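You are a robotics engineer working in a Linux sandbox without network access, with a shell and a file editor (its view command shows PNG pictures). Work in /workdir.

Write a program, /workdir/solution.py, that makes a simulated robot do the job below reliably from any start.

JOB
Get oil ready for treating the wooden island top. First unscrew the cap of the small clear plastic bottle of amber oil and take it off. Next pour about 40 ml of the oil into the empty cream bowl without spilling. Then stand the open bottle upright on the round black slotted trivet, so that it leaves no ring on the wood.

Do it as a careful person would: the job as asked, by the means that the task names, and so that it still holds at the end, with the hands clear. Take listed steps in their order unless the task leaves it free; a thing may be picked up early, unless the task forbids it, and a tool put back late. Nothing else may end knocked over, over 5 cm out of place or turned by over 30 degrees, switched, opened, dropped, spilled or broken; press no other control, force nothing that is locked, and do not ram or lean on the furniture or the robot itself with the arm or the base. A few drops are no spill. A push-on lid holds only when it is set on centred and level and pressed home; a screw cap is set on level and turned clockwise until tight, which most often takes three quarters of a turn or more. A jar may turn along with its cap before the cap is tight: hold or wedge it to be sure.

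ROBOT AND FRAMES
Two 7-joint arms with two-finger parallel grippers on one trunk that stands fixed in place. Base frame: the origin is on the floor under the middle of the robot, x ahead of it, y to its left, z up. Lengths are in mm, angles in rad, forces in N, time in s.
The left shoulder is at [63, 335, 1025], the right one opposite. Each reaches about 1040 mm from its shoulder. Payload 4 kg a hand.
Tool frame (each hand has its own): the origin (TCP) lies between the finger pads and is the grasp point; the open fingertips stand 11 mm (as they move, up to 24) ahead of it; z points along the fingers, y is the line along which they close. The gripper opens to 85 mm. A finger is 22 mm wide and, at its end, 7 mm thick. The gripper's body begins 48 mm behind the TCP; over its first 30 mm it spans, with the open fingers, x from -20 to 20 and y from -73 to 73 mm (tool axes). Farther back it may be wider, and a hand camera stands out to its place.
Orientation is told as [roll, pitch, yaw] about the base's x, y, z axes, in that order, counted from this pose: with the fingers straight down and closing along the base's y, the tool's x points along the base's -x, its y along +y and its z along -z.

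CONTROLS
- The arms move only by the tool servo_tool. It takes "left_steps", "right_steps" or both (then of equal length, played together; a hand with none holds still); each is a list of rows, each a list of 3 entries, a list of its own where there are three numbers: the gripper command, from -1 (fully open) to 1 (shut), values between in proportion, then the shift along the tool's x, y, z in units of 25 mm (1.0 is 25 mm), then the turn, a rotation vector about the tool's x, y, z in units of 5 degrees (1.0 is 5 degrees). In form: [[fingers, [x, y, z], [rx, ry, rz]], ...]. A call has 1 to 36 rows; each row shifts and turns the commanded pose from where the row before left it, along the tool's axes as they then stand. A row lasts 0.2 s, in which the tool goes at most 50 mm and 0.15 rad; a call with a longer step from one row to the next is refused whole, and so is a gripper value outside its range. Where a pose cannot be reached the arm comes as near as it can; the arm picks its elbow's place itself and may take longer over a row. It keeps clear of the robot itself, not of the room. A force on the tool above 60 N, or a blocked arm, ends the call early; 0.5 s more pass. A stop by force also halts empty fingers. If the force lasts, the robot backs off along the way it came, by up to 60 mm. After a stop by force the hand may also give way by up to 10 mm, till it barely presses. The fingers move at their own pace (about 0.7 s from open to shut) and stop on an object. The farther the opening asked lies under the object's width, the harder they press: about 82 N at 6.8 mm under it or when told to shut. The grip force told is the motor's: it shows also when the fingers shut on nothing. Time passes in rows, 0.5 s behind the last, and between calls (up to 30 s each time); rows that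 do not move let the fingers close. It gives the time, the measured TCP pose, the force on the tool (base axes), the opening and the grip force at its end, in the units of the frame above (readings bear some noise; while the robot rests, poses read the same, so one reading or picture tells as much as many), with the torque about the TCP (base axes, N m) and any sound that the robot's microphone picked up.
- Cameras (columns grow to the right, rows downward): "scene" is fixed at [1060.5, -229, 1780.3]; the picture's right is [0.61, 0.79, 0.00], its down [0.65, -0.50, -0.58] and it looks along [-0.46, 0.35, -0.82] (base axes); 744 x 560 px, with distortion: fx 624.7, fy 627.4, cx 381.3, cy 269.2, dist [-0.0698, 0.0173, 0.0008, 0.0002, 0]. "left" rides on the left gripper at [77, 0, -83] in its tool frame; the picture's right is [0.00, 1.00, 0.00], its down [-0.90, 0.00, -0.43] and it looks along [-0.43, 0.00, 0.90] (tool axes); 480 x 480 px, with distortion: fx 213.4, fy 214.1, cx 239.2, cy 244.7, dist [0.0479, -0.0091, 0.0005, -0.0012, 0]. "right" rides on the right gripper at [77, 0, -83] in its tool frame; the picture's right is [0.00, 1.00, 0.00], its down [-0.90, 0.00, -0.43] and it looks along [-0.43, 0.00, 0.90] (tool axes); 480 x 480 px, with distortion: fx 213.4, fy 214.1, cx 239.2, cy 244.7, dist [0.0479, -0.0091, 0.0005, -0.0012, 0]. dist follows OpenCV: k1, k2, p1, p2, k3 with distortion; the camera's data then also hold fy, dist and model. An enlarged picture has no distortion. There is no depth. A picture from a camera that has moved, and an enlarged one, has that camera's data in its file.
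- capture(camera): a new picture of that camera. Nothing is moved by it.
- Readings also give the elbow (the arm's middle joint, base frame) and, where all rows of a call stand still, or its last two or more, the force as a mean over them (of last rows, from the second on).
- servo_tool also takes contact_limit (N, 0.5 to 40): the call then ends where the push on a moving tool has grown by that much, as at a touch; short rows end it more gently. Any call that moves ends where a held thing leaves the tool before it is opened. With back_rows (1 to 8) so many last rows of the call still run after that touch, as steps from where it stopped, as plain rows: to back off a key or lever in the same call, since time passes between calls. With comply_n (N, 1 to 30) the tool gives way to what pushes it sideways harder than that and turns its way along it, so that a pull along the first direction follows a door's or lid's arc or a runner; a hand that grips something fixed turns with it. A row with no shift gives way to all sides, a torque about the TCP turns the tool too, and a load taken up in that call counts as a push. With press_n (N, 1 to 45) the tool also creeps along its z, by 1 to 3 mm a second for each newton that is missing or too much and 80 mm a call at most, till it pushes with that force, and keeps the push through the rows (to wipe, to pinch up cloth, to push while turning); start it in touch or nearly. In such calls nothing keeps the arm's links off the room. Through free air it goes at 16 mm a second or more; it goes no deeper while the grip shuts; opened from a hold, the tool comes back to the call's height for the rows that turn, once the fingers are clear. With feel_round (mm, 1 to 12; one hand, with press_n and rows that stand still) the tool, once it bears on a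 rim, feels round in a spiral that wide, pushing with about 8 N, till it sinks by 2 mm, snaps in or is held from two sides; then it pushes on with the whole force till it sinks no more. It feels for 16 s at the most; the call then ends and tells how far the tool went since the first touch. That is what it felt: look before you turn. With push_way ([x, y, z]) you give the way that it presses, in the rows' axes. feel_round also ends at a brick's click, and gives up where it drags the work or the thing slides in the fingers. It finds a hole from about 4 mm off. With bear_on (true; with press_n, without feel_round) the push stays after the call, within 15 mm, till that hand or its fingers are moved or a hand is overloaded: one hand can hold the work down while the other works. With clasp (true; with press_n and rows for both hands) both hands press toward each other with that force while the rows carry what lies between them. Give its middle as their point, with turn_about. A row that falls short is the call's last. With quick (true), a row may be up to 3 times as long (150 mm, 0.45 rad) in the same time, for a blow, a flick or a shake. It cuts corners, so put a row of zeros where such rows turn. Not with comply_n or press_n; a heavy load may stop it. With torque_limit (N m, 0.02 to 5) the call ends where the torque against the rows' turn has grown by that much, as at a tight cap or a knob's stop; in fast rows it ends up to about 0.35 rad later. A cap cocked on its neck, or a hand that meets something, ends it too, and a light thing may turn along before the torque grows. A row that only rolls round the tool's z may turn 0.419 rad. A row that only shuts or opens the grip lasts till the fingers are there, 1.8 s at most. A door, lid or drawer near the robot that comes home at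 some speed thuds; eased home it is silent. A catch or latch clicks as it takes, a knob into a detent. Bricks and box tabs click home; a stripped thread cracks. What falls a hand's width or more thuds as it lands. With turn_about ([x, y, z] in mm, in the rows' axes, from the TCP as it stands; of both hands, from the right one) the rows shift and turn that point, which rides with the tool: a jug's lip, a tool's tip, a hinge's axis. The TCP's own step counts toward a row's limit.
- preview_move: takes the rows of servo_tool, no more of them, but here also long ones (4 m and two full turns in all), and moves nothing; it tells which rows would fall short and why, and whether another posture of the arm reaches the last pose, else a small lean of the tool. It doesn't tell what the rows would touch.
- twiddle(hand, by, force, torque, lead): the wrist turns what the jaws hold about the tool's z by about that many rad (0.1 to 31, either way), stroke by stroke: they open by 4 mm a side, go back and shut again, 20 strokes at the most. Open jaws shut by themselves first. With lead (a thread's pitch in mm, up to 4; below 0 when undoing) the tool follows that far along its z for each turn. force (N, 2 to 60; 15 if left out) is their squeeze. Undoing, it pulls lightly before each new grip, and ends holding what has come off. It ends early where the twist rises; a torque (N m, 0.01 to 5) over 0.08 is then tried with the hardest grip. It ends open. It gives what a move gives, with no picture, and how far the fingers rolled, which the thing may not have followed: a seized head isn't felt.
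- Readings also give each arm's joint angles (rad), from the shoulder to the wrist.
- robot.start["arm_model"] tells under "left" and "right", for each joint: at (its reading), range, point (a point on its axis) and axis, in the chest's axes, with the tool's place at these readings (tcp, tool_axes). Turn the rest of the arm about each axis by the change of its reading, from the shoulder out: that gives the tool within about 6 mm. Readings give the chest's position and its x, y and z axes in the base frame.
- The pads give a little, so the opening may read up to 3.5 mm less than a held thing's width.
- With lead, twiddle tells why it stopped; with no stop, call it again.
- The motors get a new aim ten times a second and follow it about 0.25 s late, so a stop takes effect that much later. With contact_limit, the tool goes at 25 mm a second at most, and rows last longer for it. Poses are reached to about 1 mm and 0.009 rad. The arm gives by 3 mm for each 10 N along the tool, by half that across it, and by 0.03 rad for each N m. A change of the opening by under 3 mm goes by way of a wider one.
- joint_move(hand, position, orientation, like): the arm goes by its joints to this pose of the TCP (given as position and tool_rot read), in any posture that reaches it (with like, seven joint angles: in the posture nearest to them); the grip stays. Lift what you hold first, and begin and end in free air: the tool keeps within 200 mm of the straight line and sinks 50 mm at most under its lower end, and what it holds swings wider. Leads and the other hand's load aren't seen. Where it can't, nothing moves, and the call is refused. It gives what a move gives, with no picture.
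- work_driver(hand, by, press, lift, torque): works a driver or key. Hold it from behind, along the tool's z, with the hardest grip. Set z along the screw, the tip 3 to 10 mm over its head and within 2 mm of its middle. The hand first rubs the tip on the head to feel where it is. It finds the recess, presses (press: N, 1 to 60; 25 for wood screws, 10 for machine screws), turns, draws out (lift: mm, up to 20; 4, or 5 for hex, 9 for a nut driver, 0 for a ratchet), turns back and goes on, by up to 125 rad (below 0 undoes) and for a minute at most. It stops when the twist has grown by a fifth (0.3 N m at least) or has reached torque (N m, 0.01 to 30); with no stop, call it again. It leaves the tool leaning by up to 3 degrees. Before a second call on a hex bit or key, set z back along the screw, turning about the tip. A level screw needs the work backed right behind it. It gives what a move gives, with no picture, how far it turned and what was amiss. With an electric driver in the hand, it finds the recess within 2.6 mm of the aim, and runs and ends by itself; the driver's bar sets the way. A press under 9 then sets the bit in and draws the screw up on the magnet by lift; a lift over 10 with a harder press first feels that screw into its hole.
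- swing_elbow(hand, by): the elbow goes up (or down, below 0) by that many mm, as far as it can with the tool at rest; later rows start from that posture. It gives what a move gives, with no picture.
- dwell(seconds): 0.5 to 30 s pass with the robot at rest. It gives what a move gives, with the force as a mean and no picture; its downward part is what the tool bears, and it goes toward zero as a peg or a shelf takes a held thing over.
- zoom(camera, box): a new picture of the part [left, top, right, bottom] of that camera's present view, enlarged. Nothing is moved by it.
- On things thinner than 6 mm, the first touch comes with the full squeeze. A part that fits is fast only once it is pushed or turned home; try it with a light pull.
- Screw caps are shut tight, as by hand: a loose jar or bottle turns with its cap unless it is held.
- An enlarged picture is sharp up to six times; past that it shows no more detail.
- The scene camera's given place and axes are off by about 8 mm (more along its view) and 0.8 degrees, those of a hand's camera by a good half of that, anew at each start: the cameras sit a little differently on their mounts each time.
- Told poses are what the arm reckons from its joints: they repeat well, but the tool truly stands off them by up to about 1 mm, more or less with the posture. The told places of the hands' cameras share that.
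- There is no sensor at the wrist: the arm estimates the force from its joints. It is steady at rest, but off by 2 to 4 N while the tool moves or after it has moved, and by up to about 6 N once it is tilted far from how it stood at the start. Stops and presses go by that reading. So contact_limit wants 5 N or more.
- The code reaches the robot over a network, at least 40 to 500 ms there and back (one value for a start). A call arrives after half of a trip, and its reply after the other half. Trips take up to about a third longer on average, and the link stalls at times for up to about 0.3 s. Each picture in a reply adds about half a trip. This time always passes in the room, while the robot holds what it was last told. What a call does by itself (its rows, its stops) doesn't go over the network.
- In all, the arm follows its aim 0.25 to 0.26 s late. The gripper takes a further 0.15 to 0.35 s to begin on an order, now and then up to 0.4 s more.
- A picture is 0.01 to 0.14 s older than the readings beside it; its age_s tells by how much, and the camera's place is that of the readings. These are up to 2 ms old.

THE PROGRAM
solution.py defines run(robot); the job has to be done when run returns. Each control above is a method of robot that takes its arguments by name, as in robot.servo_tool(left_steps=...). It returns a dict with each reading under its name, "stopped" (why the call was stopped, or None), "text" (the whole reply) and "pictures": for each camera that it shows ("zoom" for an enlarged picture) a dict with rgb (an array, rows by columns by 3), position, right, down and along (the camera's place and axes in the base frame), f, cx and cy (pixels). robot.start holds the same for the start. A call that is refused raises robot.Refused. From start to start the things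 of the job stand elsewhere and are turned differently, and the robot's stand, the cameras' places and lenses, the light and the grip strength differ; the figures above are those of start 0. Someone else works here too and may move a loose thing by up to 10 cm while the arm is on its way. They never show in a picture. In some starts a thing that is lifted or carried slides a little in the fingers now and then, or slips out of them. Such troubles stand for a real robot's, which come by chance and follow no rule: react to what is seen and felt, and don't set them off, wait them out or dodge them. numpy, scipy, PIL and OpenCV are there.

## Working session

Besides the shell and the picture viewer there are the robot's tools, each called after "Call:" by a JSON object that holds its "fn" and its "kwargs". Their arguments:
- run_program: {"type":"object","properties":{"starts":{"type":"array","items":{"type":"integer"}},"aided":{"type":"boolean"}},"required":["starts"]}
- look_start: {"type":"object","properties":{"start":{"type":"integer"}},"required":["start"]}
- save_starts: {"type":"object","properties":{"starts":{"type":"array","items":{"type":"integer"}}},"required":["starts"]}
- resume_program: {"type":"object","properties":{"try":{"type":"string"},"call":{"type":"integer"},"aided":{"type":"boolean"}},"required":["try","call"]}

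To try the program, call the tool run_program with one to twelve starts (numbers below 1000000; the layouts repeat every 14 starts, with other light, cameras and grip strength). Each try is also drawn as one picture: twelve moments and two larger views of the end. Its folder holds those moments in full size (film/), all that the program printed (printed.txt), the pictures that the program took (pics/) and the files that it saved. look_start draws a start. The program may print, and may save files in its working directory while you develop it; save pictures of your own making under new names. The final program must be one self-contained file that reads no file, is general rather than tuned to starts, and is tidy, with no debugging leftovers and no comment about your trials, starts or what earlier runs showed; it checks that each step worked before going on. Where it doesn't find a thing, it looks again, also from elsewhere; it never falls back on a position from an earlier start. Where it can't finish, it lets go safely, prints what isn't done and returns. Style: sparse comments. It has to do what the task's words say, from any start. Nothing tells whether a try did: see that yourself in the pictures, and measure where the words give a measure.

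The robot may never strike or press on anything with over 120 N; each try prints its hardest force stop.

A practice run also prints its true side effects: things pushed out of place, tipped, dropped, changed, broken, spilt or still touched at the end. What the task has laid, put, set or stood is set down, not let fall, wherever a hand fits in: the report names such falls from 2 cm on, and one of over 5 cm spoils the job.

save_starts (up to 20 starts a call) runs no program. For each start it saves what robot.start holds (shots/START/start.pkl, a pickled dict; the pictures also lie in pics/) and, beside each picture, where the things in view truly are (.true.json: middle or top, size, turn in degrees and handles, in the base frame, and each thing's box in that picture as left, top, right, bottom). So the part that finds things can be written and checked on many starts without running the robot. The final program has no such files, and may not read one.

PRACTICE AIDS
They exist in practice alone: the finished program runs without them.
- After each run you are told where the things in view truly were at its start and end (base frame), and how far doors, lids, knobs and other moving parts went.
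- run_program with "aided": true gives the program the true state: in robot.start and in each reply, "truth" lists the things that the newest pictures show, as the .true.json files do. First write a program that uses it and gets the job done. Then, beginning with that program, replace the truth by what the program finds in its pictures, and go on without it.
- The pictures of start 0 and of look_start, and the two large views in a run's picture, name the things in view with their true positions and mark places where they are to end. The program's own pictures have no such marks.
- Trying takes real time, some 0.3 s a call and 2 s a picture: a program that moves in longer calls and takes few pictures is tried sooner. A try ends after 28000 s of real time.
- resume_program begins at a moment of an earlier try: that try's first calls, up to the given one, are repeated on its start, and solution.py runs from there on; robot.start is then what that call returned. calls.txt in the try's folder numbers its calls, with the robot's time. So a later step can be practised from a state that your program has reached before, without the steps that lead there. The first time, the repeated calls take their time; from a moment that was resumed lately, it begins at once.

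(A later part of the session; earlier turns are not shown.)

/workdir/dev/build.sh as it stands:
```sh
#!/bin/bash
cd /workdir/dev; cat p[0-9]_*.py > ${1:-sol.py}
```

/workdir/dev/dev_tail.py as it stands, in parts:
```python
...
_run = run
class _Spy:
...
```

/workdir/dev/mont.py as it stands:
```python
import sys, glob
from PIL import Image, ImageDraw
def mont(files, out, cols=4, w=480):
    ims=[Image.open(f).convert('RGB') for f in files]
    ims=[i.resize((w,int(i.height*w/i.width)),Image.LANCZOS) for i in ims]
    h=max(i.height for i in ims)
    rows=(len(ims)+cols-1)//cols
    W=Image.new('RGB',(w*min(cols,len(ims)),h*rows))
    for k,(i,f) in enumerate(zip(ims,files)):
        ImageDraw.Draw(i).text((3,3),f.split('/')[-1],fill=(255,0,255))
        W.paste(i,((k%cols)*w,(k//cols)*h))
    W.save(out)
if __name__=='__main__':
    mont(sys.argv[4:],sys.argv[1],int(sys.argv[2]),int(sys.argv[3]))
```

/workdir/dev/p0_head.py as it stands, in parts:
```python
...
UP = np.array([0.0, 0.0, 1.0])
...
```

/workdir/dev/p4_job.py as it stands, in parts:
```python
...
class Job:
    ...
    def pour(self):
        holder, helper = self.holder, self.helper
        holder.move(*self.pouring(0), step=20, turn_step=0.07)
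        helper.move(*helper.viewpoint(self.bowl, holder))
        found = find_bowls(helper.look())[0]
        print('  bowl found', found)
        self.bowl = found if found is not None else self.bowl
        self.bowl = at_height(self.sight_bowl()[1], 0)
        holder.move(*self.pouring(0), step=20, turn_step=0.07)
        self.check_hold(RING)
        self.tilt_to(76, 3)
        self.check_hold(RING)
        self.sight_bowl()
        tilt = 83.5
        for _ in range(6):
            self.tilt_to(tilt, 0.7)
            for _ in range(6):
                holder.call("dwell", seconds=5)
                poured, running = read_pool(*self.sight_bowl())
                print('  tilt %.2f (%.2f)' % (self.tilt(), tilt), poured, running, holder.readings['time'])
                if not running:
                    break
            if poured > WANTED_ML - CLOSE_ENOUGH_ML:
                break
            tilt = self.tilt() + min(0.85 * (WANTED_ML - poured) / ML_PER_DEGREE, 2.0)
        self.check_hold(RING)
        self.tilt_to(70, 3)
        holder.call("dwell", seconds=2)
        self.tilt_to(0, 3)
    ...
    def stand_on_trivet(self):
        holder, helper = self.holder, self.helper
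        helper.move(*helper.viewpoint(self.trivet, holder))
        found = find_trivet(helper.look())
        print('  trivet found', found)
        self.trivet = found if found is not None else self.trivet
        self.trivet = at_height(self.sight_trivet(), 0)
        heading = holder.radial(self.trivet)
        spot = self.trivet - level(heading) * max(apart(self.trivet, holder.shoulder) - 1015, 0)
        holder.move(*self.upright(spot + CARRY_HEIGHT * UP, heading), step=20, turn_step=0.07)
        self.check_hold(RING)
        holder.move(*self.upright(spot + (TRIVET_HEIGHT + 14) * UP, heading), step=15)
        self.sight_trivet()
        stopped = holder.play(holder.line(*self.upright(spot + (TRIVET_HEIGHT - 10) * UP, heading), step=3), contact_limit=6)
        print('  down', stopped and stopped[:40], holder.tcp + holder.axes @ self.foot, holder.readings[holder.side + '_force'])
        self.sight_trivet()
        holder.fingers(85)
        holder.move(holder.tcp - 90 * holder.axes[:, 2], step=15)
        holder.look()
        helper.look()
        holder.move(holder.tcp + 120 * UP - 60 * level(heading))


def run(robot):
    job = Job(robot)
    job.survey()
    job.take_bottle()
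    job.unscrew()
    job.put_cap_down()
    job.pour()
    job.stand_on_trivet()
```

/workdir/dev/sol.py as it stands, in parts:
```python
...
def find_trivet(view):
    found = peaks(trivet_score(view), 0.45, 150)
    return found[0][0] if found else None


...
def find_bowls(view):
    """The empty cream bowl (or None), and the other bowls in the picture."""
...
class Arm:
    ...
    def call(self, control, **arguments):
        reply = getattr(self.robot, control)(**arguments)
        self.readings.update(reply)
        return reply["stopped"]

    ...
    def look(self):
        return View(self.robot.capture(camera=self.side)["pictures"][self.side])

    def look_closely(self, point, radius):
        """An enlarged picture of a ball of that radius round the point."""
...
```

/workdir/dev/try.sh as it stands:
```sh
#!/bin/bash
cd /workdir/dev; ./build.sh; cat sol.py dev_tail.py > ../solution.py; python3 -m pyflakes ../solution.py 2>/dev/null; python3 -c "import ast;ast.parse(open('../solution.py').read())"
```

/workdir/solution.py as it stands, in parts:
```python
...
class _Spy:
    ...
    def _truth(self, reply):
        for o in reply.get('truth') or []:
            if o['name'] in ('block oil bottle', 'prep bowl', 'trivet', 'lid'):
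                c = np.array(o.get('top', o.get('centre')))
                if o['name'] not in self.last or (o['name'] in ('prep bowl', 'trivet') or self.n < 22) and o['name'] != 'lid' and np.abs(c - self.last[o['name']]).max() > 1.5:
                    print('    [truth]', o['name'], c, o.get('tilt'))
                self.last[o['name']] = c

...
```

```bash
cd /workdir; sed -i "s/            if o\['name'\] in ('block oil bottle', 'prep bowl', 'trivet', 'lid'):/            if o['name'] in ('block oil bottle', 'prep bowl', 'lid') or o['name'] == 'trivet' and 'top' in o:/" dev/dev_tail.py; ls runs; grep -v 'truth. trivet' runs/012_start0/printed.txt | cut -c1-150; cut -c1-230 runs/012_start0/log.txt | grep -v 'zoom\|capture'
```

```text
002_start0
003_start0
004_start0
005_start0
006_start0
007_start0
008_start0
009_start0
012_start0
    [truth] block oil bottle [705.  40. 989.] 0
    [truth] prep bowl [792. 242. 949.] 0
    [truth] lid [ 705.   40. 1058.] 0
holder left [708.  44. 915.] [800. 240. 915.] [ 824. -116.  915.]
  lookout [708.  32. 915.] heading -24.232912919249117 -24.232912919249117
  cap [703.4  35.2 913.6] share 0.76
  cap [699.8  37.6 915.4] share 0.70
  cap [701.5  37.6 915. ] share 0.71
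    [truth] block oil bottle [704.  36. 989.] 0
  hold 0.0 4.4 1.0 share 0.72 width 52.0
    [truth] block oil bottle [ 704.   37. 1019.] 0
  hold 0.7 4.4 0.6 share 0.71 width 52.0
    [truth] block oil bottle [ 704.   36. 1084.] 0
  hold -0.3 4.4 0.8 share 0.72 width 52.0
    [truth] block oil bottle [ 651.  -43. 1083.] 18
  hold 0.2 4.5 1.8 share 0.63 width 52.0
  hold 0.2 4.3 0.8 share 0.77 width 52.0
  twiddle it has come off its thread and is still held 29.6 3 -5.76
  cap width 29.6
  hold -1.0 4.3 4.4 share 0.71 width 52.0
  cap spot [ 680. -444.  915.] 0.99639744
  cap down stopped in row 7 (right hand): the force [ 680.5 -444.4  938.6]
  bowl found None
  bowl [793.1 247.1 917.7] share 0.81
  hold -0.7 4.2 2.5 share 0.58 width 52.0
  hold -0.3 4.2 4.0 share 0.78 width 52.0
  bowl [793.3 247.3 917.5] share 0.72
  bowl [793.  246.7 917.8] share 0.77
   pool r 35.36 (35.25) share 0.87 tint 0.50 [-0.3 -0.1]
  tilt 83.54 (83.50) 9.519417422161384 False 116.8
  bowl [793.2 247.1 917.4] share 0.84
   pool r 39.28 (39.00) share 0.69 tint 0.61 [-0.1  0.2]
  tilt 85.44 (85.54) 22.540380268665217 True 124.9
  bowl [793.3 247.4 917.3] share 0.72
   pool r 40.83 (40.50) share 0.86 tint 0.71 [-0.3 -0.3]
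  tilt 85.44 (85.54) 28.510161993213963 True 131.3
  bowl [793.3 247.3 917.4] share 0.73
   pool r 43.61 (43.75) share 0.89 tint 0.35 [-0.2 -0. ]
  tilt 85.44 (85.54) 40.357366654528306 False 137.7
  hold -0.3 4.3 4.0 share 0.89 width 52.0
  bowl [793.4 247.8 916.9] share 0.88
   pool r 43.71 (44.00) share 0.91 tint 0.26 [-0.2 -0.1]
  POURED (np.float64(40.79581228611886), np.False_)
  trivet found [ 820. -112.  915.]
  trivet [ 820.6 -111.1  916.6] share 0.84
  hold -2.1 3.7 6.3 share 0.80 width 52.0
  trivet [ 820.7 -111.   916.4] share 0.62
  down stopped in row 9 (left hand): the force  [ 821.4 -111.4  933.2] [1.6, 1.5, 1.7]
  trivet [ 820.7 -111.2  916.3] share 0.53
1 servo_tool t=3.8 left [348.3, 143.7, 1193.7] q=[0.803, 0.077, 0.262, 1.307, -0.017, 1.759, 0.028] F=[-1.8, -0.9, -2.8] w=85.3 None | []
2 servo_tool t=7.2 right [363.0, -95.6, 1194.1] q=[1.1, 0.188, 0.592, 1.199, -0.108, 1.785, 0.119] F=[-0.1, -0.8, -0.1] w=85.3 None | []
3 servo_tool t=9.8 right [430.9, -335.1, 1195.2] q=[0.922, -0.339, 0.595, 1.728, 0.365, 1.199, -0.349] F=[-0.5, 0.2, 0.0] w=85.3 None | []
4 servo_tool t=15.1 left [589.3, 96.8, 1129.7] q=[-0.113, 0.157, -0.578, 2.147, -0.182, -0.358, 0.234] F=[2.1, 0.1, 1.2] w=85.3 None | []
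7 servo_tool t=18.6 left [596.2, 83.7, 1009.9] q=[0.038, 0.642, -0.531, 2.365, -0.119, -1.19, 0.339] F=[-0.6, 2.4, 0.9] w=85.3 None | []
9 servo_tool t=20.8 left [658.0, 56.7, 995.0] q=[0.063, 0.738, -0.511, 2.157, -0.106, -1.077, 0.377] F=[1.8, 3.4, 0.8] w=85.3 None | []
11 servo_tool t=22.8 left [701.5, 38.2, 984.7] q=[0.094, 0.799, -0.489, 2.0, -0.122, -0.979, 0.394] F=[1.9, 0.3, 0.0] w=85.3 None | []
12 servo_tool t=25.0 left [701.7, 38.4, 985.4] q=[0.094, 0.799, -0.489, 2.0, -0.122, -0.979, 0.393] F=[0.0, 1.1, -0.5] w=52.0 None | []
14 servo_tool t=27.0 left [701.6, 38.6, 1015.1] q=[0.089, 0.724, -0.496, 1.99, -0.154, -0.901, 0.394] F=[1.1, 2.8, -2.2] w=52.0 None | []
16 servo_tool t=29.4 left [701.1, 37.6, 1080.9] q=[0.066, 0.579, -0.522, 1.943, -0.229, -0.721, 0.422] F=[0.7, 0.9, -2.0] w=52.0 None | []
18 servo_tool t=32.0 left [649.6, -40.1, 1078.6] q=[0.25, 0.667, -0.463, 2.035, -0.106, -1.059, 0.597] F=[1.0, -0.1, -3.2] w=52.0 None | []
20 servo_tool t=36.0 right [615.4, -58.2, 1202.6] q=[0.674, 0.613, 0.693, 0.606, -0.483, 1.698, 0.183] F=[-3.0, -1.3, 0.0] w=85.3 None | []
22 servo_tool t=38.4 right [625.4, -52.6, 1163.4] q=[0.712, 0.613, 0.686, 0.749, -0.463, 1.567, 0.209] F=[-2.7, 0.0, 1.6] w=48.4 None | []
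23 twiddle t=65.3 right [625.0, -56.4, 1173.0] q=[0.438, 0.579, -0.017, 0.702, 0.003, 1.545, 2.642] F=[-1.2, -1.3, -0.4] w=29.6 it has come off its thread and is still held | []
24 servo_tool t=67.1 right [612.2, -63.2, 1215.7] q=[0.436, 0.588, -0.021, 0.541, 0.005, 1.696, 2.642] F=[-2.5, -1.3, 1.8] w=29.6 None | []
26 servo_tool t=71.2 right [612.6, -63.4, 1215.1] q=[0.557, 0.592, 0.361, 0.546, -0.26, 1.712, 0.093] F=[-1.4, -0.3, -1.5] w=29.6 None | []
27 servo_tool t=74.4 right [599.3, -334.8, 1115.7] q=[0.435, 0.187, 0.55, 1.585, -0.173, 0.878, 0.152] F=[-2.3, -0.3, 0.8] w=29.6 None | []
29 servo_tool t=77.2 right [680.7, -442.7, 1039.6] q=[-0.045, 0.883, 0.552, 0.548, -0.433, 1.773, 0.157] F=[-0.1, -1.1, 0.8] w=29.6 None | []
30 servo_tool t=79.2 right [679.9, -444.6, 957.8] q=[0.014, 0.878, 0.543, 0.841, -0.407, 1.501, 0.204] F=[-1.1, -0.9, 1.9] w=29.6 None | []
31 servo_tool t=81.7 right [680.5, -444.4, 938.6] q=[0.019, 0.885, 0.534, 0.892, -0.407, 1.442, 0.213] F=[-2.5, -1.0, 1.0] w=29.6 stopped in row 7 (right hand): the force on the tool changed by as much as was asked; the commanded 
32 servo_tool t=83.2 right [680.3, -444.3, 938.5] q=[0.014, 0.892, 0.532, 0.876, -0.408, 1.457, 0.211] F=[-2.3, -1.5, -0.6] w=55.1 None | []
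33 servo_tool t=84.8 right [679.7, -444.2, 1040.2] q=[-0.047, 0.871, 0.52, 0.569, -0.396, 1.754, 0.145] F=[-3.1, -1.6, -1.8] w=55.1 None | []
34 servo_tool t=88.0 right [428.0, -335.4, 1195.0] q=[0.473, -0.272, 0.333, 1.73, 0.169, 1.148, -0.152] F=[0.0, -1.5, 0.6] w=85.3 None | []
35 servo_tool t=93.4 left [718.6, 396.0, 1085.3] q=[-0.506, 0.482, -0.38, 2.061, 0.255, -0.716, 0.023] F=[1.0, 2.9, 1.3] w=52.0 None | []
36 servo_tool t=97.5 right [707.1, 43.6, 1186.9] q=[0.492, 0.466, 0.098, 1.21, -0.48, 0.592, 0.548] F=[-1.9, -0.9, -1.3] w=85.3 None | []
39 servo_tool t=99.8 left [711.3, 402.8, 1085.9] q=[-0.536, 0.473, -0.386, 2.08, 0.286, -0.724, 0.005] F=[2.0, 2.6, -1.5] w=52.0 None | []
41 servo_tool t=106.7 left [805.0, 339.6, 1042.4] q=[-0.106, 0.56, -0.098, 1.602, 0.71, -0.037, 0.775] F=[0.1, -0.4, -1.0] w=52.0 None | []
44 servo_tool t=111.0 left [812.8, 338.7, 1041.6] q=[-0.044, 0.574, -0.002, 1.602, 0.761, -0.101, 0.848] F=[0.9, 1.3, -2.8] w=52.0 None | []
45 dwell t=116.8 right [706.5, 42.8, 1186.4] q=[0.487, 0.463, 0.091, 1.215, -0.485, 0.588, 0.553] F=[-0.6, -1.3, -0.8] w=85.3 None | []
47 servo_tool t=119.0 left [815.1, 338.5, 1045.5] q=[-0.037, 0.574, 0.005, 1.595, 0.777, -0.096, 0.864] F=[1.3, 1.3, 1.0] w=52.0 None | []
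48 dwell t=124.9 right [706.5, 42.8, 1186.4] q=[0.487, 0.463, 0.091, 1.215, -0.485, 0.588, 0.553] F=[-0.9, -0.9, 0.0] w=85.3 None | []
50 dwell t=131.3 right [706.5, 42.8, 1186.4] q=[0.487, 0.463, 0.091, 1.215, -0.485, 0.588, 0.553] F=[-1.0, -1.0, -0.4] w=85.3 None | []
52 dwell t=137.7 right [706.5, 42.8, 1186.4] q=[0.487, 0.463, 0.091, 1.215, -0.485, 0.588, 0.553] F=[-1.0, -0.2, -0.4] w=85.3 None | []
55 servo_tool t=141.1 left [798.6, 338.2, 1053.2] q=[-0.138, 0.538, -0.147, 1.609, 0.667, -0.01, 0.717] F=[0.4, -0.1, -0.3] w=52.0 None | []
56 dwell t=144.0 right [706.5, 42.8, 1186.4] q=[0.487, 0.463, 0.091, 1.215, -0.485, 0.588, 0.553] F=[-1.3, -0.3, -1.2] w=85.3 None | []
57 servo_tool t=149.9 left [711.0, 402.6, 1085.0] q=[-0.55, 0.476, -0.412, 2.08, 0.265, -0.721, 0.028] F=[-0.2, 0.9, -1.0] w=52.0 None | []
59 servo_tool t=153.5 right [659.8, -260.8, 1185.9] q=[0.124, 0.127, 0.155, 1.686, -0.607, 0.483, 0.721] F=[-0.8, -1.7, 0.8] w=85.3 None | []
62 servo_tool t=161.0 left [820.9, -111.2, 1080.3] q=[0.367, 0.852, -0.298, 1.29, -0.239, -0.358, 0.436] F=[2.5, 1.0, -0.4] w=52.0 None | []
64 servo_tool t=163.5 left [820.3, -111.3, 1018.2] q=[0.332, 0.955, -0.365, 1.337, -0.161, -0.506, 0.428] F=[1.4, 0.2, -1.0] w=52.0 None | []
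66 servo_tool t=166.7 left [821.0, -111.6, 1003.6] q=[0.333, 0.977, -0.363, 1.335, -0.15, -0.518, 0.421] F=[1.6, 1.5, 1.7] w=52.0 stopped in row 9 (left hand): the force on the tool changed by as much as was asked; the commanded p
68 servo_tool t=168.8 left [820.2, -111.1, 1003.2] q=[0.333, 0.976, -0.363, 1.34, -0.15, -0.52, 0.421] F=[0.5, 1.5, 3.2] w=85.3 None | []
69 servo_tool t=170.8 left [744.1, -66.1, 1022.6] q=[0.271, 0.806, -0.398, 1.689, -0.129, -0.693, 0.372] F=[0.5, 0.5, 0.7] w=85.3 None | []
72 servo_tool t=174.1 left [692.0, -35.8, 1141.6] q=[0.239, 0.487, -0.398, 1.787, -0.222, -0.483, 0.361] F=[2.2, 0.2, -2.3] w=85.3 None | []
```

View /workdir/runs/012_start0/film.png

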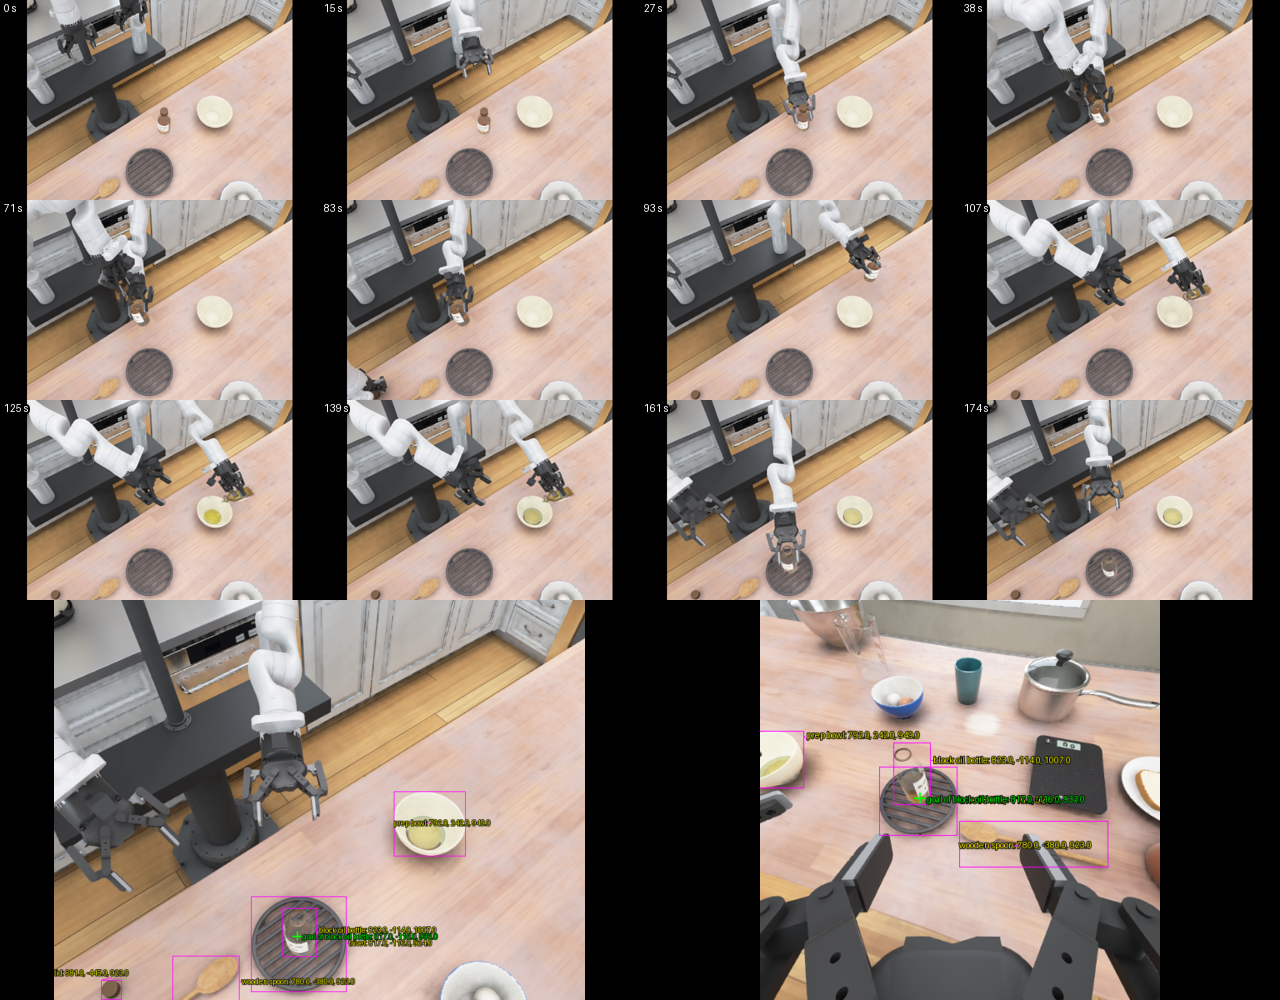

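```bash
cd /workdir; ls runs/012_start0/pics/*.png | xargs -n1 basename | tr '\n' ' '; python3 dev/mont.py /tmp/a.png 7 260 $(ls runs/012_start0/pics/*.png | tail -n +4)
```

```text
000_left.png 000_right.png 000_scene.png 007_left.png 008_zoom.png 010_zoom.png 013_zoom.png 016_zoom.png 019_zoom.png 021_zoom.png 024_zoom.png 026_zoom.png 032_zoom.png 036_right.png 048_right.png 049_zoom.png 052_zoom.png 055_zoom.png 056_zoom.png 060_zoom.png 064_zoom.png 066_zoom.png 069_zoom.png 070_zoom.png 076_zoom.png 078_right.png 079_zoom.png 082_zoom.png 084_zoom.png 086_zoom.png 090_left.png 091_right.png 
```

View /tmp/a.png

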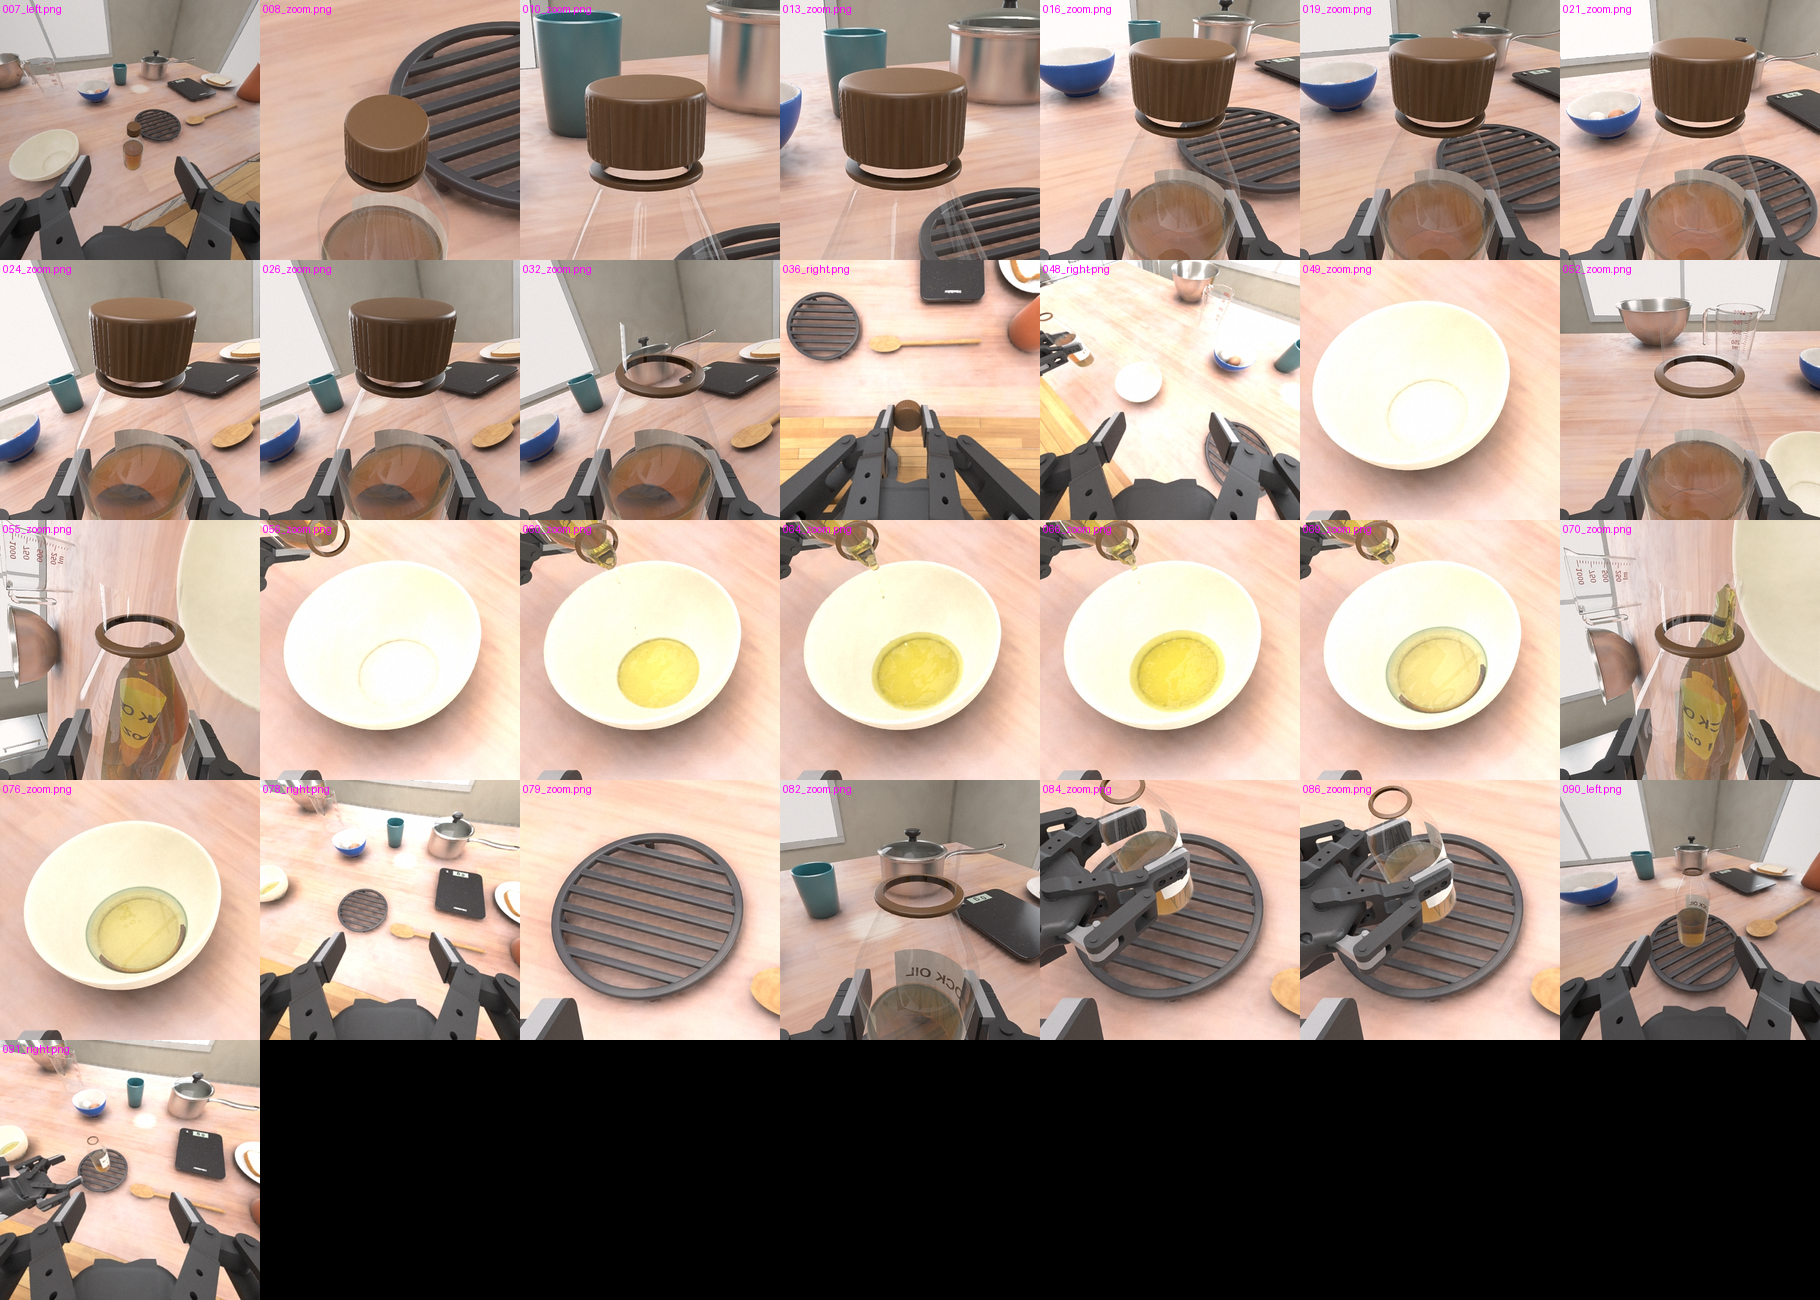

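```bash
cd /workdir/dev; python3 - <<'E'
s=open('p4_job.py').read()
s=s.replace("found = find_bowls(helper.look())[0]","found = find_bowls(helper.look_closely(self.bowl + 45 * UP, 200))[0]")
s=s.replace("found = find_trivet(helper.look())","found = find_trivet(helper.look_closely(self.trivet, 220))")
s=s.replace("""            for _ in range(6):
                holder.call("dwell", seconds=5)""","""            for wait in range(6):
                holder.call("dwell", seconds=5)""").replace("if not running:","if not running and wait > 1:")
open('p4_job.py','w').write(s)
s=open('dev_tail.py').read()
s=s.replace("""def run(robot):
    _run(_Spy(robot))
""","""def print(*a):
    with open('out.txt', 'a') as fh:
        fh.write(' '.join(str(x) for x in a) + '\\n')


def run(robot):
    try:
        _run(_Spy(robot))
    except Exception:
        import traceback, sys
        print(traceback.format_exc()[-700:])
        sys.stdout.write('EXC ' + traceback.format_exc()[-160:])
""")
open('dev_tail.py','w').write(s)
E
./try.sh
```

```text
(no output)
```

Call:
{"fn": "run_program", "kwargs": {"starts": [1,2,3,4,5,6,7,8,9,10,11,13], "aided": true}}

```text
start 1: the program ran to its end; ended at 37 s after 33 calls; force stops 0; side effects: none; picture: runs/013_start1/film.png
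truly, at the start (base frame, mm): block oil bottle middle [791.0, 75.0, 989.0], turned 22.0 degrees; prep bowl middle [742.0, 266.0, 949.0], turned 129.0 degrees; trivet top [829.0, -95.0, 933.0], turned 172.0 degrees
truly, at the end (base frame, mm): block oil bottle middle [791.0, 75.0, 989.0], turned 22.0 degrees; prep bowl middle [742.0, 266.0, 949.0], turned 129.0 degrees; trivet top [829.0, -95.0, 933.0], turned 172.0 degrees; lid middle [791.0, 75.0, 1058.0], turned 22.0 degrees; gadget drawer middle [806.0, 96.0, 769.0], slid to 0.0 (shut 0.0, open 470.0); trivet middle [829.0, -95.0, 924.0], turned 172.0 degrees; wooden spoon middle [777.0, -430.0, 923.0], turned 92.0 degrees
truly, parts that move: gadget drawer slides from 0 (shut) to 470 (open) mm: 0 at the start, 0 to 0 on the way, 0 at the end
EXC ~~~~~~~~~^^
  File "solution.py", line 514, in take_bottle
    raise Trouble("the bottle could not be taken")
<run_path>.Trouble: the bottle could not be taken

start 2: the program ran to its end; ended at 50 s after 41 calls; force stops 0; side effects: none; picture: runs/013_start2/film.png
truly, at the start (base frame, mm): block oil bottle middle [865.0, -81.0, 989.0], turned 175.0 degrees; prep bowl middle [758.0, 234.0, 949.0], turned 123.0 degrees; trivet top [836.0, -236.0, 933.0], turned -16.0 degrees
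truly, at the end (base frame, mm): block oil bottle middle [865.0, -81.0, 989.0], turned 175.0 degrees; prep bowl middle [758.0, 234.0, 949.0], turned 123.0 degrees; trivet top [836.0, -236.0, 933.0], turned -16.0 degrees; lid middle [865.0, -81.0, 1058.0], turned 175.0 degrees; trivet middle [836.0, -236.0, 924.0], turned -16.0 degrees; egg middle [1014.0, 22.0, 943.0], turned -132.0 degrees; egg bowl middle [1010.0, 41.0, 949.0], turned 0.0 degrees; egg middle [1014.0, 65.0, 944.0], turned -160.0 degrees; gadget drawer middle [806.0, 96.0, 769.0], slid to 0.0 (shut 0.0, open 470.0); wooden spoon middle [680.0, -399.0, 923.0], turned 92.0 degrees; slotted spoon middle [689.0, -638.0, 1061.0], turned 97.0 degrees; turner middle [710.0, -621.0, 1063.0], turned 90.0 degrees; kitchen scale tare button middle [986.0, -414.0, 934.0], slid to -0.0 (shut 0.0, open 2.0)
truly, parts that move: gadget drawer slides from 0 (shut) to 470 (open) mm: 0 at the start, 0 to 0 on the way, 0 at the end; kitchen scale tare button slides from 0 (shut) to 2 (open) mm: -0 at the start, -0 to -0 on the way, -0 at the end
EXC ~~~~~~~~~^^
  File "solution.py", line 514, in take_bottle
    raise Trouble("the bottle could not be taken")
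<run_path>.Trouble: the bottle could not be taken

start 3: the program ran to its end; ended at 230 s after 104 calls; force stops 0; side effects: none; picture: runs/013_start3/film.png
truly, at the start (base frame, mm): block oil bottle middle [653.0, 59.0, 989.0], turned 127.0 degrees; prep bowl middle [807.0, 292.0, 949.0], turned 112.0 degrees; trivet top [864.0, -102.0, 933.0], turned -43.0 degrees; lid middle [653.0, 59.0, 1058.0], turned 127.0 degrees
truly, at the end (base frame, mm): block oil bottle middle [858.0, -97.0, 1007.0], turned 107.0 degrees; prep bowl middle [807.0, 292.0, 949.0], turned 112.0 degrees; trivet top [864.0, -102.0, 933.0], turned -43.0 degrees; lid middle [858.0, -97.0, 1076.0], turned 107.0 degrees; trivet middle [864.0, -102.0, 924.0], turned -43.0 degrees; wooden spoon middle [768.0, -430.0, 923.0], turned 92.0 degrees; egg bowl middle [1098.0, 10.0, 949.0], turned 0.0 degrees; egg middle [1102.0, -9.0, 943.0], turned -132.0 degrees; turner middle [798.0, -652.0, 1063.0], turned 90.0 degrees; egg middle [1102.0, 34.0, 944.0], turned -160.0 degrees; slotted spoon middle [777.0, -669.0, 1061.0], turned 97.0 degrees; wooden spatula middle [822.0, -678.0, 1051.0], turned 78.0 degrees; kitchen scale middle [988.0, -500.0, 924.0], turned 90.0 degrees
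truly, parts that move: gadget drawer slides from 0 (shut) to 470 (open) mm: 0 at the start, 0 to 0 on the way, 0 at the end; cloth drawer slides from 0 (shut) to 470 (open) mm: 0 at the start, 0 to 0 on the way, 0 at the end; kitchen scale tare button slides from 0 (shut) to 2 (open) mm: -0 at the start, -0 to -0 on the way, -0 at the end

start 4: the program ran to its end; ended at 37 s after 29 calls; force stops 0; side effects: none; picture: runs/013_start4/film.png
truly, at the start (base frame, mm): block oil bottle middle [752.0, -106.0, 989.0], turned 88.0 degrees; prep bowl middle [930.0, 343.0, 949.0], turned 67.0 degrees; trivet top [945.0, -219.0, 933.0], turned 169.0 degrees; lid middle [752.0, -106.0, 1058.0], turned 88.0 degrees
truly, at the end (base frame, mm): block oil bottle middle [752.0, -106.0, 989.0], turned 88.0 degrees; prep bowl middle [930.0, 343.0, 949.0], turned 67.0 degrees; trivet top [945.0, -219.0, 933.0], turned 169.0 degrees; lid middle [752.0, -106.0, 1058.0], turned 88.0 degrees; gadget drawer middle [806.0, 96.0, 769.0], slid to 0.0 (shut 0.0, open 470.0); wooden spoon middle [774.0, -430.0, 923.0], turned 92.0 degrees
truly, parts that move: gadget drawer slides from 0 (shut) to 470 (open) mm: 0 at the start, 0 to 0 on the way, 0 at the end
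EXC ~~~~~~~~~^^
  File "solution.py", line 514, in take_bottle
    raise Trouble("the bottle could not be taken")
<run_path>.Trouble: the bottle could not be taken

start 5: the program ran to its end; ended at 39 s after 33 calls; force stops 0; side effects: none; picture: runs/013_start5/film.png
truly, at the start (base frame, mm): block oil bottle middle [758.0, -54.0, 989.0], turned 84.0 degrees; prep bowl middle [685.0, 187.0, 949.0], turned 126.0 degrees; trivet top [940.0, -305.0, 933.0], turned -179.0 degrees
truly, at the end (base frame, mm): block oil bottle middle [758.0, -54.0, 989.0], turned 84.0 degrees; prep bowl middle [685.0, 187.0, 949.0], turned 126.0 degrees; trivet top [940.0, -305.0, 933.0], turned -179.0 degrees; lid middle [758.0, -54.0, 1058.0], turned 84.0 degrees; wooden spoon middle [739.0, -430.0, 923.0], turned 92.0 degrees; gadget drawer middle [806.0, 96.0, 769.0], slid to 0.0 (shut 0.0, open 470.0); trivet middle [940.0, -305.0, 924.0], turned -179.0 degrees
truly, parts that move: gadget drawer slides from 0 (shut) to 470 (open) mm: 0 at the start, 0 to 0 on the way, 0 at the end
EXC ~~~~~~~~~^^
  File "solution.py", line 514, in take_bottle
    raise Trouble("the bottle could not be taken")
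<run_path>.Trouble: the bottle could not be taken

start 6: the program ran to its end; ended at 59 s after 43 calls; force stops 0; side effects: none; picture: runs/013_start6/film.png
truly, at the start (base frame, mm): block oil bottle middle [660.0, 202.0, 989.0], turned -129.0 degrees; prep bowl middle [853.0, 378.0, 949.0], turned 57.0 degrees; trivet top [674.0, -98.0, 933.0], turned 73.0 degrees; lid middle [660.0, 202.0, 1058.0], turned -129.0 degrees; trivet middle [674.0, -98.0, 924.0], turned 73.0 degrees
truly, at the end (base frame, mm): block oil bottle middle [660.0, 202.0, 989.0], turned -129.0 degrees; prep bowl middle [853.0, 378.0, 949.0], turned 57.0 degrees; trivet top [674.0, -98.0, 933.0], turned 73.0 degrees; lid middle [660.0, 202.0, 1058.0], turned -129.0 degrees; wooden spoon middle [639.0, -380.0, 923.0], turned 92.0 degrees; gadget drawer middle [806.0, 146.0, 769.0], slid to 0.0 (shut 0.0, open 470.0); trivet middle [674.0, -98.0, 924.0], turned 73.0 degrees; turner middle [669.0, -602.0, 1063.0], turned 90.0 degrees; slotted spoon middle [648.0, -619.0, 1061.0], turned 97.0 degrees; wooden spatula middle [693.0, -628.0, 1051.0], turned 78.0 degrees; egg middle [973.0, 84.0, 944.0], turned -160.0 degrees
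truly, parts that move: gadget drawer slides from 0 (shut) to 470 (open) mm: 0 at the start, 0 to 0 on the way, 0 at the end
EXC ~~~~~~~~~^^
  File "solution.py", line 514, in take_bottle
    raise Trouble("the bottle could not be taken")
<run_path>.Trouble: the bottle could not be taken

start 7: the program ran to its end; ended at 266 s after 118 calls; force stops 0; side effects: none; picture: runs/013_start7/film.png
truly, at the start (base frame, mm): block oil bottle middle [792.0, 56.0, 989.0], turned 90.0 degrees; prep bowl middle [768.0, 413.0, 949.0], turned -23.0 degrees; trivet top [771.0, -254.0, 933.0], turned -25.0 degrees
truly, at the end (base frame, mm): block oil bottle middle [785.0, -258.0, 1007.0], turned 65.0 degrees; prep bowl middle [768.0, 413.0, 949.0], turned -23.0 degrees; trivet top [771.0, -254.0, 933.0], turned -25.0 degrees; trivet middle [771.0, -254.0, 924.0], turned -25.0 degrees; wooden spoon middle [605.0, -430.0, 923.0], turned 92.0 degrees; lid middle [675.0, -380.0, 923.0], turned -134.0 degrees; turner middle [635.0, -652.0, 1063.0], turned 90.0 degrees; slotted spoon middle [614.0, -669.0, 1061.0], turned 97.0 degrees; wooden spatula middle [659.0, -678.0, 1051.0], turned 78.0 degrees; egg middle [939.0, -9.0, 943.0], turned -132.0 degrees; egg bowl middle [935.0, 10.0, 949.0], turned 0.0 degrees; kitchen scale middle [825.0, -500.0, 924.0], turned 90.0 degrees; egg middle [939.0, 34.0, 944.0], turned -160.0 degrees; utensil crock middle [635.0, -710.0, 988.0], turned 0.0 degrees; kitchen scale tare button middle [911.0, -445.0, 934.0], slid to -0.0 (shut 0.0, open 2.0)
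truly, parts that move: gadget drawer slides from 0 (shut) to 470 (open) mm: 0 at the start, 0 to 0 on the way, 0 at the end; kitchen scale tare button slides from 0 (shut) to 2 (open) mm: -0 at the start, -0 to -0 on the way, -0 at the end

start 8: the program ran to its end; ended at 191 s after 84 calls; force stops 0; side effects: none; picture: runs/013_start8/film.png
truly, at the start (base frame, mm): block oil bottle middle [661.0, 11.0, 989.0], turned 48.0 degrees; prep bowl middle [793.0, 387.0, 949.0], turned 113.0 degrees; trivet top [821.0, -220.0, 933.0], turned 31.0 degrees; lid middle [661.0, 11.0, 1058.0], turned 48.0 degrees
truly, at the end (base frame, mm): block oil bottle middle [822.0, -220.0, 1007.0], turned 40.0 degrees; prep bowl middle [793.0, 387.0, 949.0], turned 113.0 degrees; trivet top [821.0, -220.0, 933.0], turned 31.0 degrees; trivet middle [821.0, -220.0, 924.0], turned 31.0 degrees; wooden spoon middle [646.0, -380.0, 923.0], turned 92.0 degrees; lid middle [699.0, -336.0, 923.0], turned -163.0 degrees; turner middle [676.0, -602.0, 1063.0], turned 90.0 degrees; kitchen scale middle [866.0, -450.0, 924.0], turned 90.0 degrees; utensil crock middle [676.0, -660.0, 988.0], turned 0.0 degrees; egg middle [980.0, 41.0, 943.0], turned -132.0 degrees; kitchen scale tare button middle [952.0, -395.0, 934.0], slid to -0.0 (shut 0.0, open 2.0); egg bowl middle [976.0, 60.0, 949.0], turned 0.0 degrees; egg middle [980.0, 84.0, 944.0], turned -160.0 degrees
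truly, parts that move: gadget drawer slides from 0 (shut) to 470 (open) mm: 0 at the start, 0 to 0 on the way, 0 at the end; kitchen scale tare button slides from 0 (shut) to 2 (open) mm: -0 at the start, -0 to -0 on the way, -0 at the end; cloth drawer slides from 0 (shut) to 470 (open) mm: 0 at the start, 0 to 0 on the way, 0 at the end

start 9: the program ran to its end; ended at 162 s after 76 calls; force stops 0; side effects: none; picture: runs/013_start9/film.png
truly, at the start (base frame, mm): block oil bottle middle [500.0, -2.0, 989.0], turned -169.0 degrees; prep bowl middle [746.0, 212.0, 949.0], turned 35.0 degrees; trivet top [661.0, -223.0, 933.0], turned -67.0 degrees; lid middle [500.0, -2.0, 1058.0], turned -169.0 degrees; wooden spoon middle [481.0, -430.0, 923.0], turned 92.0 degrees; trivet middle [661.0, -223.0, 924.0], turned -67.0 degrees
truly, at the end (base frame, mm): block oil bottle middle [664.0, -233.0, 1007.0], turned -139.0 degrees; prep bowl middle [746.0, 212.0, 949.0], turned 35.0 degrees; trivet top [661.0, -223.0, 933.0], turned -67.0 degrees; trivet middle [661.0, -223.0, 924.0], turned -67.0 degrees; wooden spoon middle [481.0, -430.0, 923.0], turned 92.0 degrees; egg middle [815.0, -9.0, 943.0], turned -132.0 degrees; egg bowl middle [811.0, 10.0, 949.0], turned 0.0 degrees; lid middle [716.0, -359.0, 923.0], turned 24.0 degrees; egg middle [815.0, 34.0, 944.0], turned -160.0 degrees; kitchen scale middle [701.0, -500.0, 924.0], turned 90.0 degrees; rice cup middle [940.0, -170.0, 965.0], turned 0.0 degrees; utensil crock middle [511.0, -710.0, 988.0], turned 0.0 degrees; kitchen scale tare button middle [787.0, -445.0, 934.0], slid to -0.0 (shut 0.0, open 2.0)
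truly, parts that move: gadget drawer slides from 0 (shut) to 470 (open) mm: 0 at the start, 0 to 0 on the way, 0 at the end; kitchen scale tare button slides from 0 (shut) to 2 (open) mm: -0 at the start, -0 to -0 on the way, -0 at the end

start 10: the program ran to its end; ended at 27 s after 23 calls; force stops 0; side effects: none; picture: runs/013_start10/film.png
truly, at the start (base frame, mm): block oil bottle middle [682.0, 154.0, 989.0], turned -47.0 degrees; prep bowl middle [692.0, 314.0, 949.0], turned -48.0 degrees; trivet top [740.0, -76.0, 933.0], turned 80.0 degrees; lid middle [682.0, 154.0, 1058.0], turned -47.0 degrees
truly, at the end (base frame, mm): block oil bottle middle [682.0, 154.0, 989.0], turned -47.0 degrees; prep bowl middle [692.0, 314.0, 949.0], turned -48.0 degrees; trivet top [740.0, -76.0, 933.0], turned 80.0 degrees; lid middle [682.0, 154.0, 1058.0], turned -47.0 degrees; wooden spoon middle [680.0, -367.0, 923.0], turned 92.0 degrees; trivet middle [740.0, -76.0, 924.0], turned 80.0 degrees; slotted spoon middle [689.0, -606.0, 1061.0], turned 97.0 degrees; turner middle [710.0, -589.0, 1063.0], turned 90.0 degrees; wooden spatula middle [734.0, -615.0, 1051.0], turned 78.0 degrees
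truly, parts that move: gadget drawer slides from 0 (shut) to 470 (open) mm: 0 at the start, 0 to 0 on the way, 0 at the end
EXC ~~~~~~~~~^^
  File "solution.py", line 514, in take_bottle
    raise Trouble("the bottle could not be taken")
<run_path>.Trouble: the bottle could not be taken

start 11: the program ran to its end; ended at 26 s after 16 calls; force stops 0; side effects: none; picture: runs/013_start11/film.png
truly, at the start (base frame, mm): block oil bottle middle [634.0, -63.0, 989.0], turned 89.0 degrees; prep bowl middle [916.0, 249.0, 949.0], turned 163.0 degrees; trivet top [789.0, -28.0, 933.0], turned 83.0 degrees; lid middle [634.0, -63.0, 1058.0], turned 89.0 degrees
truly, at the end (base frame, mm): block oil bottle middle [640.0, -61.0, 989.0], turned 85.0 degrees; prep bowl middle [916.0, 249.0, 949.0], turned 163.0 degrees; trivet top [789.0, -28.0, 933.0], turned 83.0 degrees; lid middle [640.0, -61.0, 1058.0], turned 85.0 degrees; trivet middle [789.0, -28.0, 924.0], turned 83.0 degrees; gadget drawer middle [806.0, 96.0, 769.0], slid to 0.0 (shut 0.0, open 470.0); wooden spoon middle [745.0, -430.0, 923.0], turned 92.0 degrees
truly, parts that move: gadget drawer slides from 0 (shut) to 470 (open) mm: 0 at the start, 0 to 0 on the way, 0 at the end
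EXC stopped}")
<run_path>.Trouble: the left arm was stopped: stopped in row 5 (left hand): the held thing left the tool; the commanded pose is now the measured one

start 13: the program ran to its end; ended at 71 s after 29 calls; force stops 0; side effects: turner is still touched; block oil is still touched; block oil/cap is still touched; slotted spoon is still touched; picture: runs/013_start13/film.png
truly, at the start (base frame, mm): block oil bottle middle [834.0, 206.0, 989.0], turned -63.0 degrees; prep bowl middle [670.0, 338.0, 949.0], turned -39.0 degrees; trivet top [780.0, -33.0, 933.0], turned 78.0 degrees
truly, at the end (base frame, mm): block oil bottle middle [649.0, -40.0, 1079.0], turned -107.0 degrees; prep bowl middle [670.0, 338.0, 949.0], turned -39.0 degrees; trivet top [780.0, -33.0, 933.0], turned 78.0 degrees; lid middle [635.0, -462.0, 1039.0], turned 34.0 degrees; slotted spoon middle [698.0, -559.0, 1066.0], turned 93.0 degrees; turner middle [723.0, -546.0, 1069.0], turned 80.0 degrees; wooden spatula middle [741.0, -564.0, 1052.0], turned 72.0 degrees; utensil crock middle [710.0, -592.0, 988.0], turned 0.0 degrees; trivet middle [780.0, -33.0, 924.0], turned 78.0 degrees; wooden spoon middle [680.0, -311.0, 923.0], turned 92.0 degrees; kitchen scale middle [900.0, -381.0, 924.0], turned 90.0 degrees; slice of bread middle [901.0, -602.0, 928.0]; side plate middle [900.0, -601.0, 925.0], turned 0.0 degrees; kitchen scale tare button middle [986.0, -326.0, 934.0], slid to -0.0 (shut 0.0, open 2.0); egg middle [1014.0, 110.0, 943.0], turned -132.0 degrees; egg bowl middle [1010.0, 129.0, 949.0], turned 0.0 degrees
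truly, parts that move: gadget drawer slides from 0 (shut) to 470 (open) mm: 0 at the start, 0 to 0 on the way, 0 at the end; kitchen scale tare button slides from 0 (shut) to 2 (open) mm: -0 at the start, -0 to -0 on the way, -0 at the end; cloth drawer slides from 0 (shut) to 470 (open) mm: 0 at the start, 0 to 0 on the way, 0 at the end
EXC line 380, in follow
    raise Trouble(f"the {self.side} arm fell short of {point.round()}")
<run_path>.Trouble: the right arm fell short of [ 628. -468. 1040.]
```

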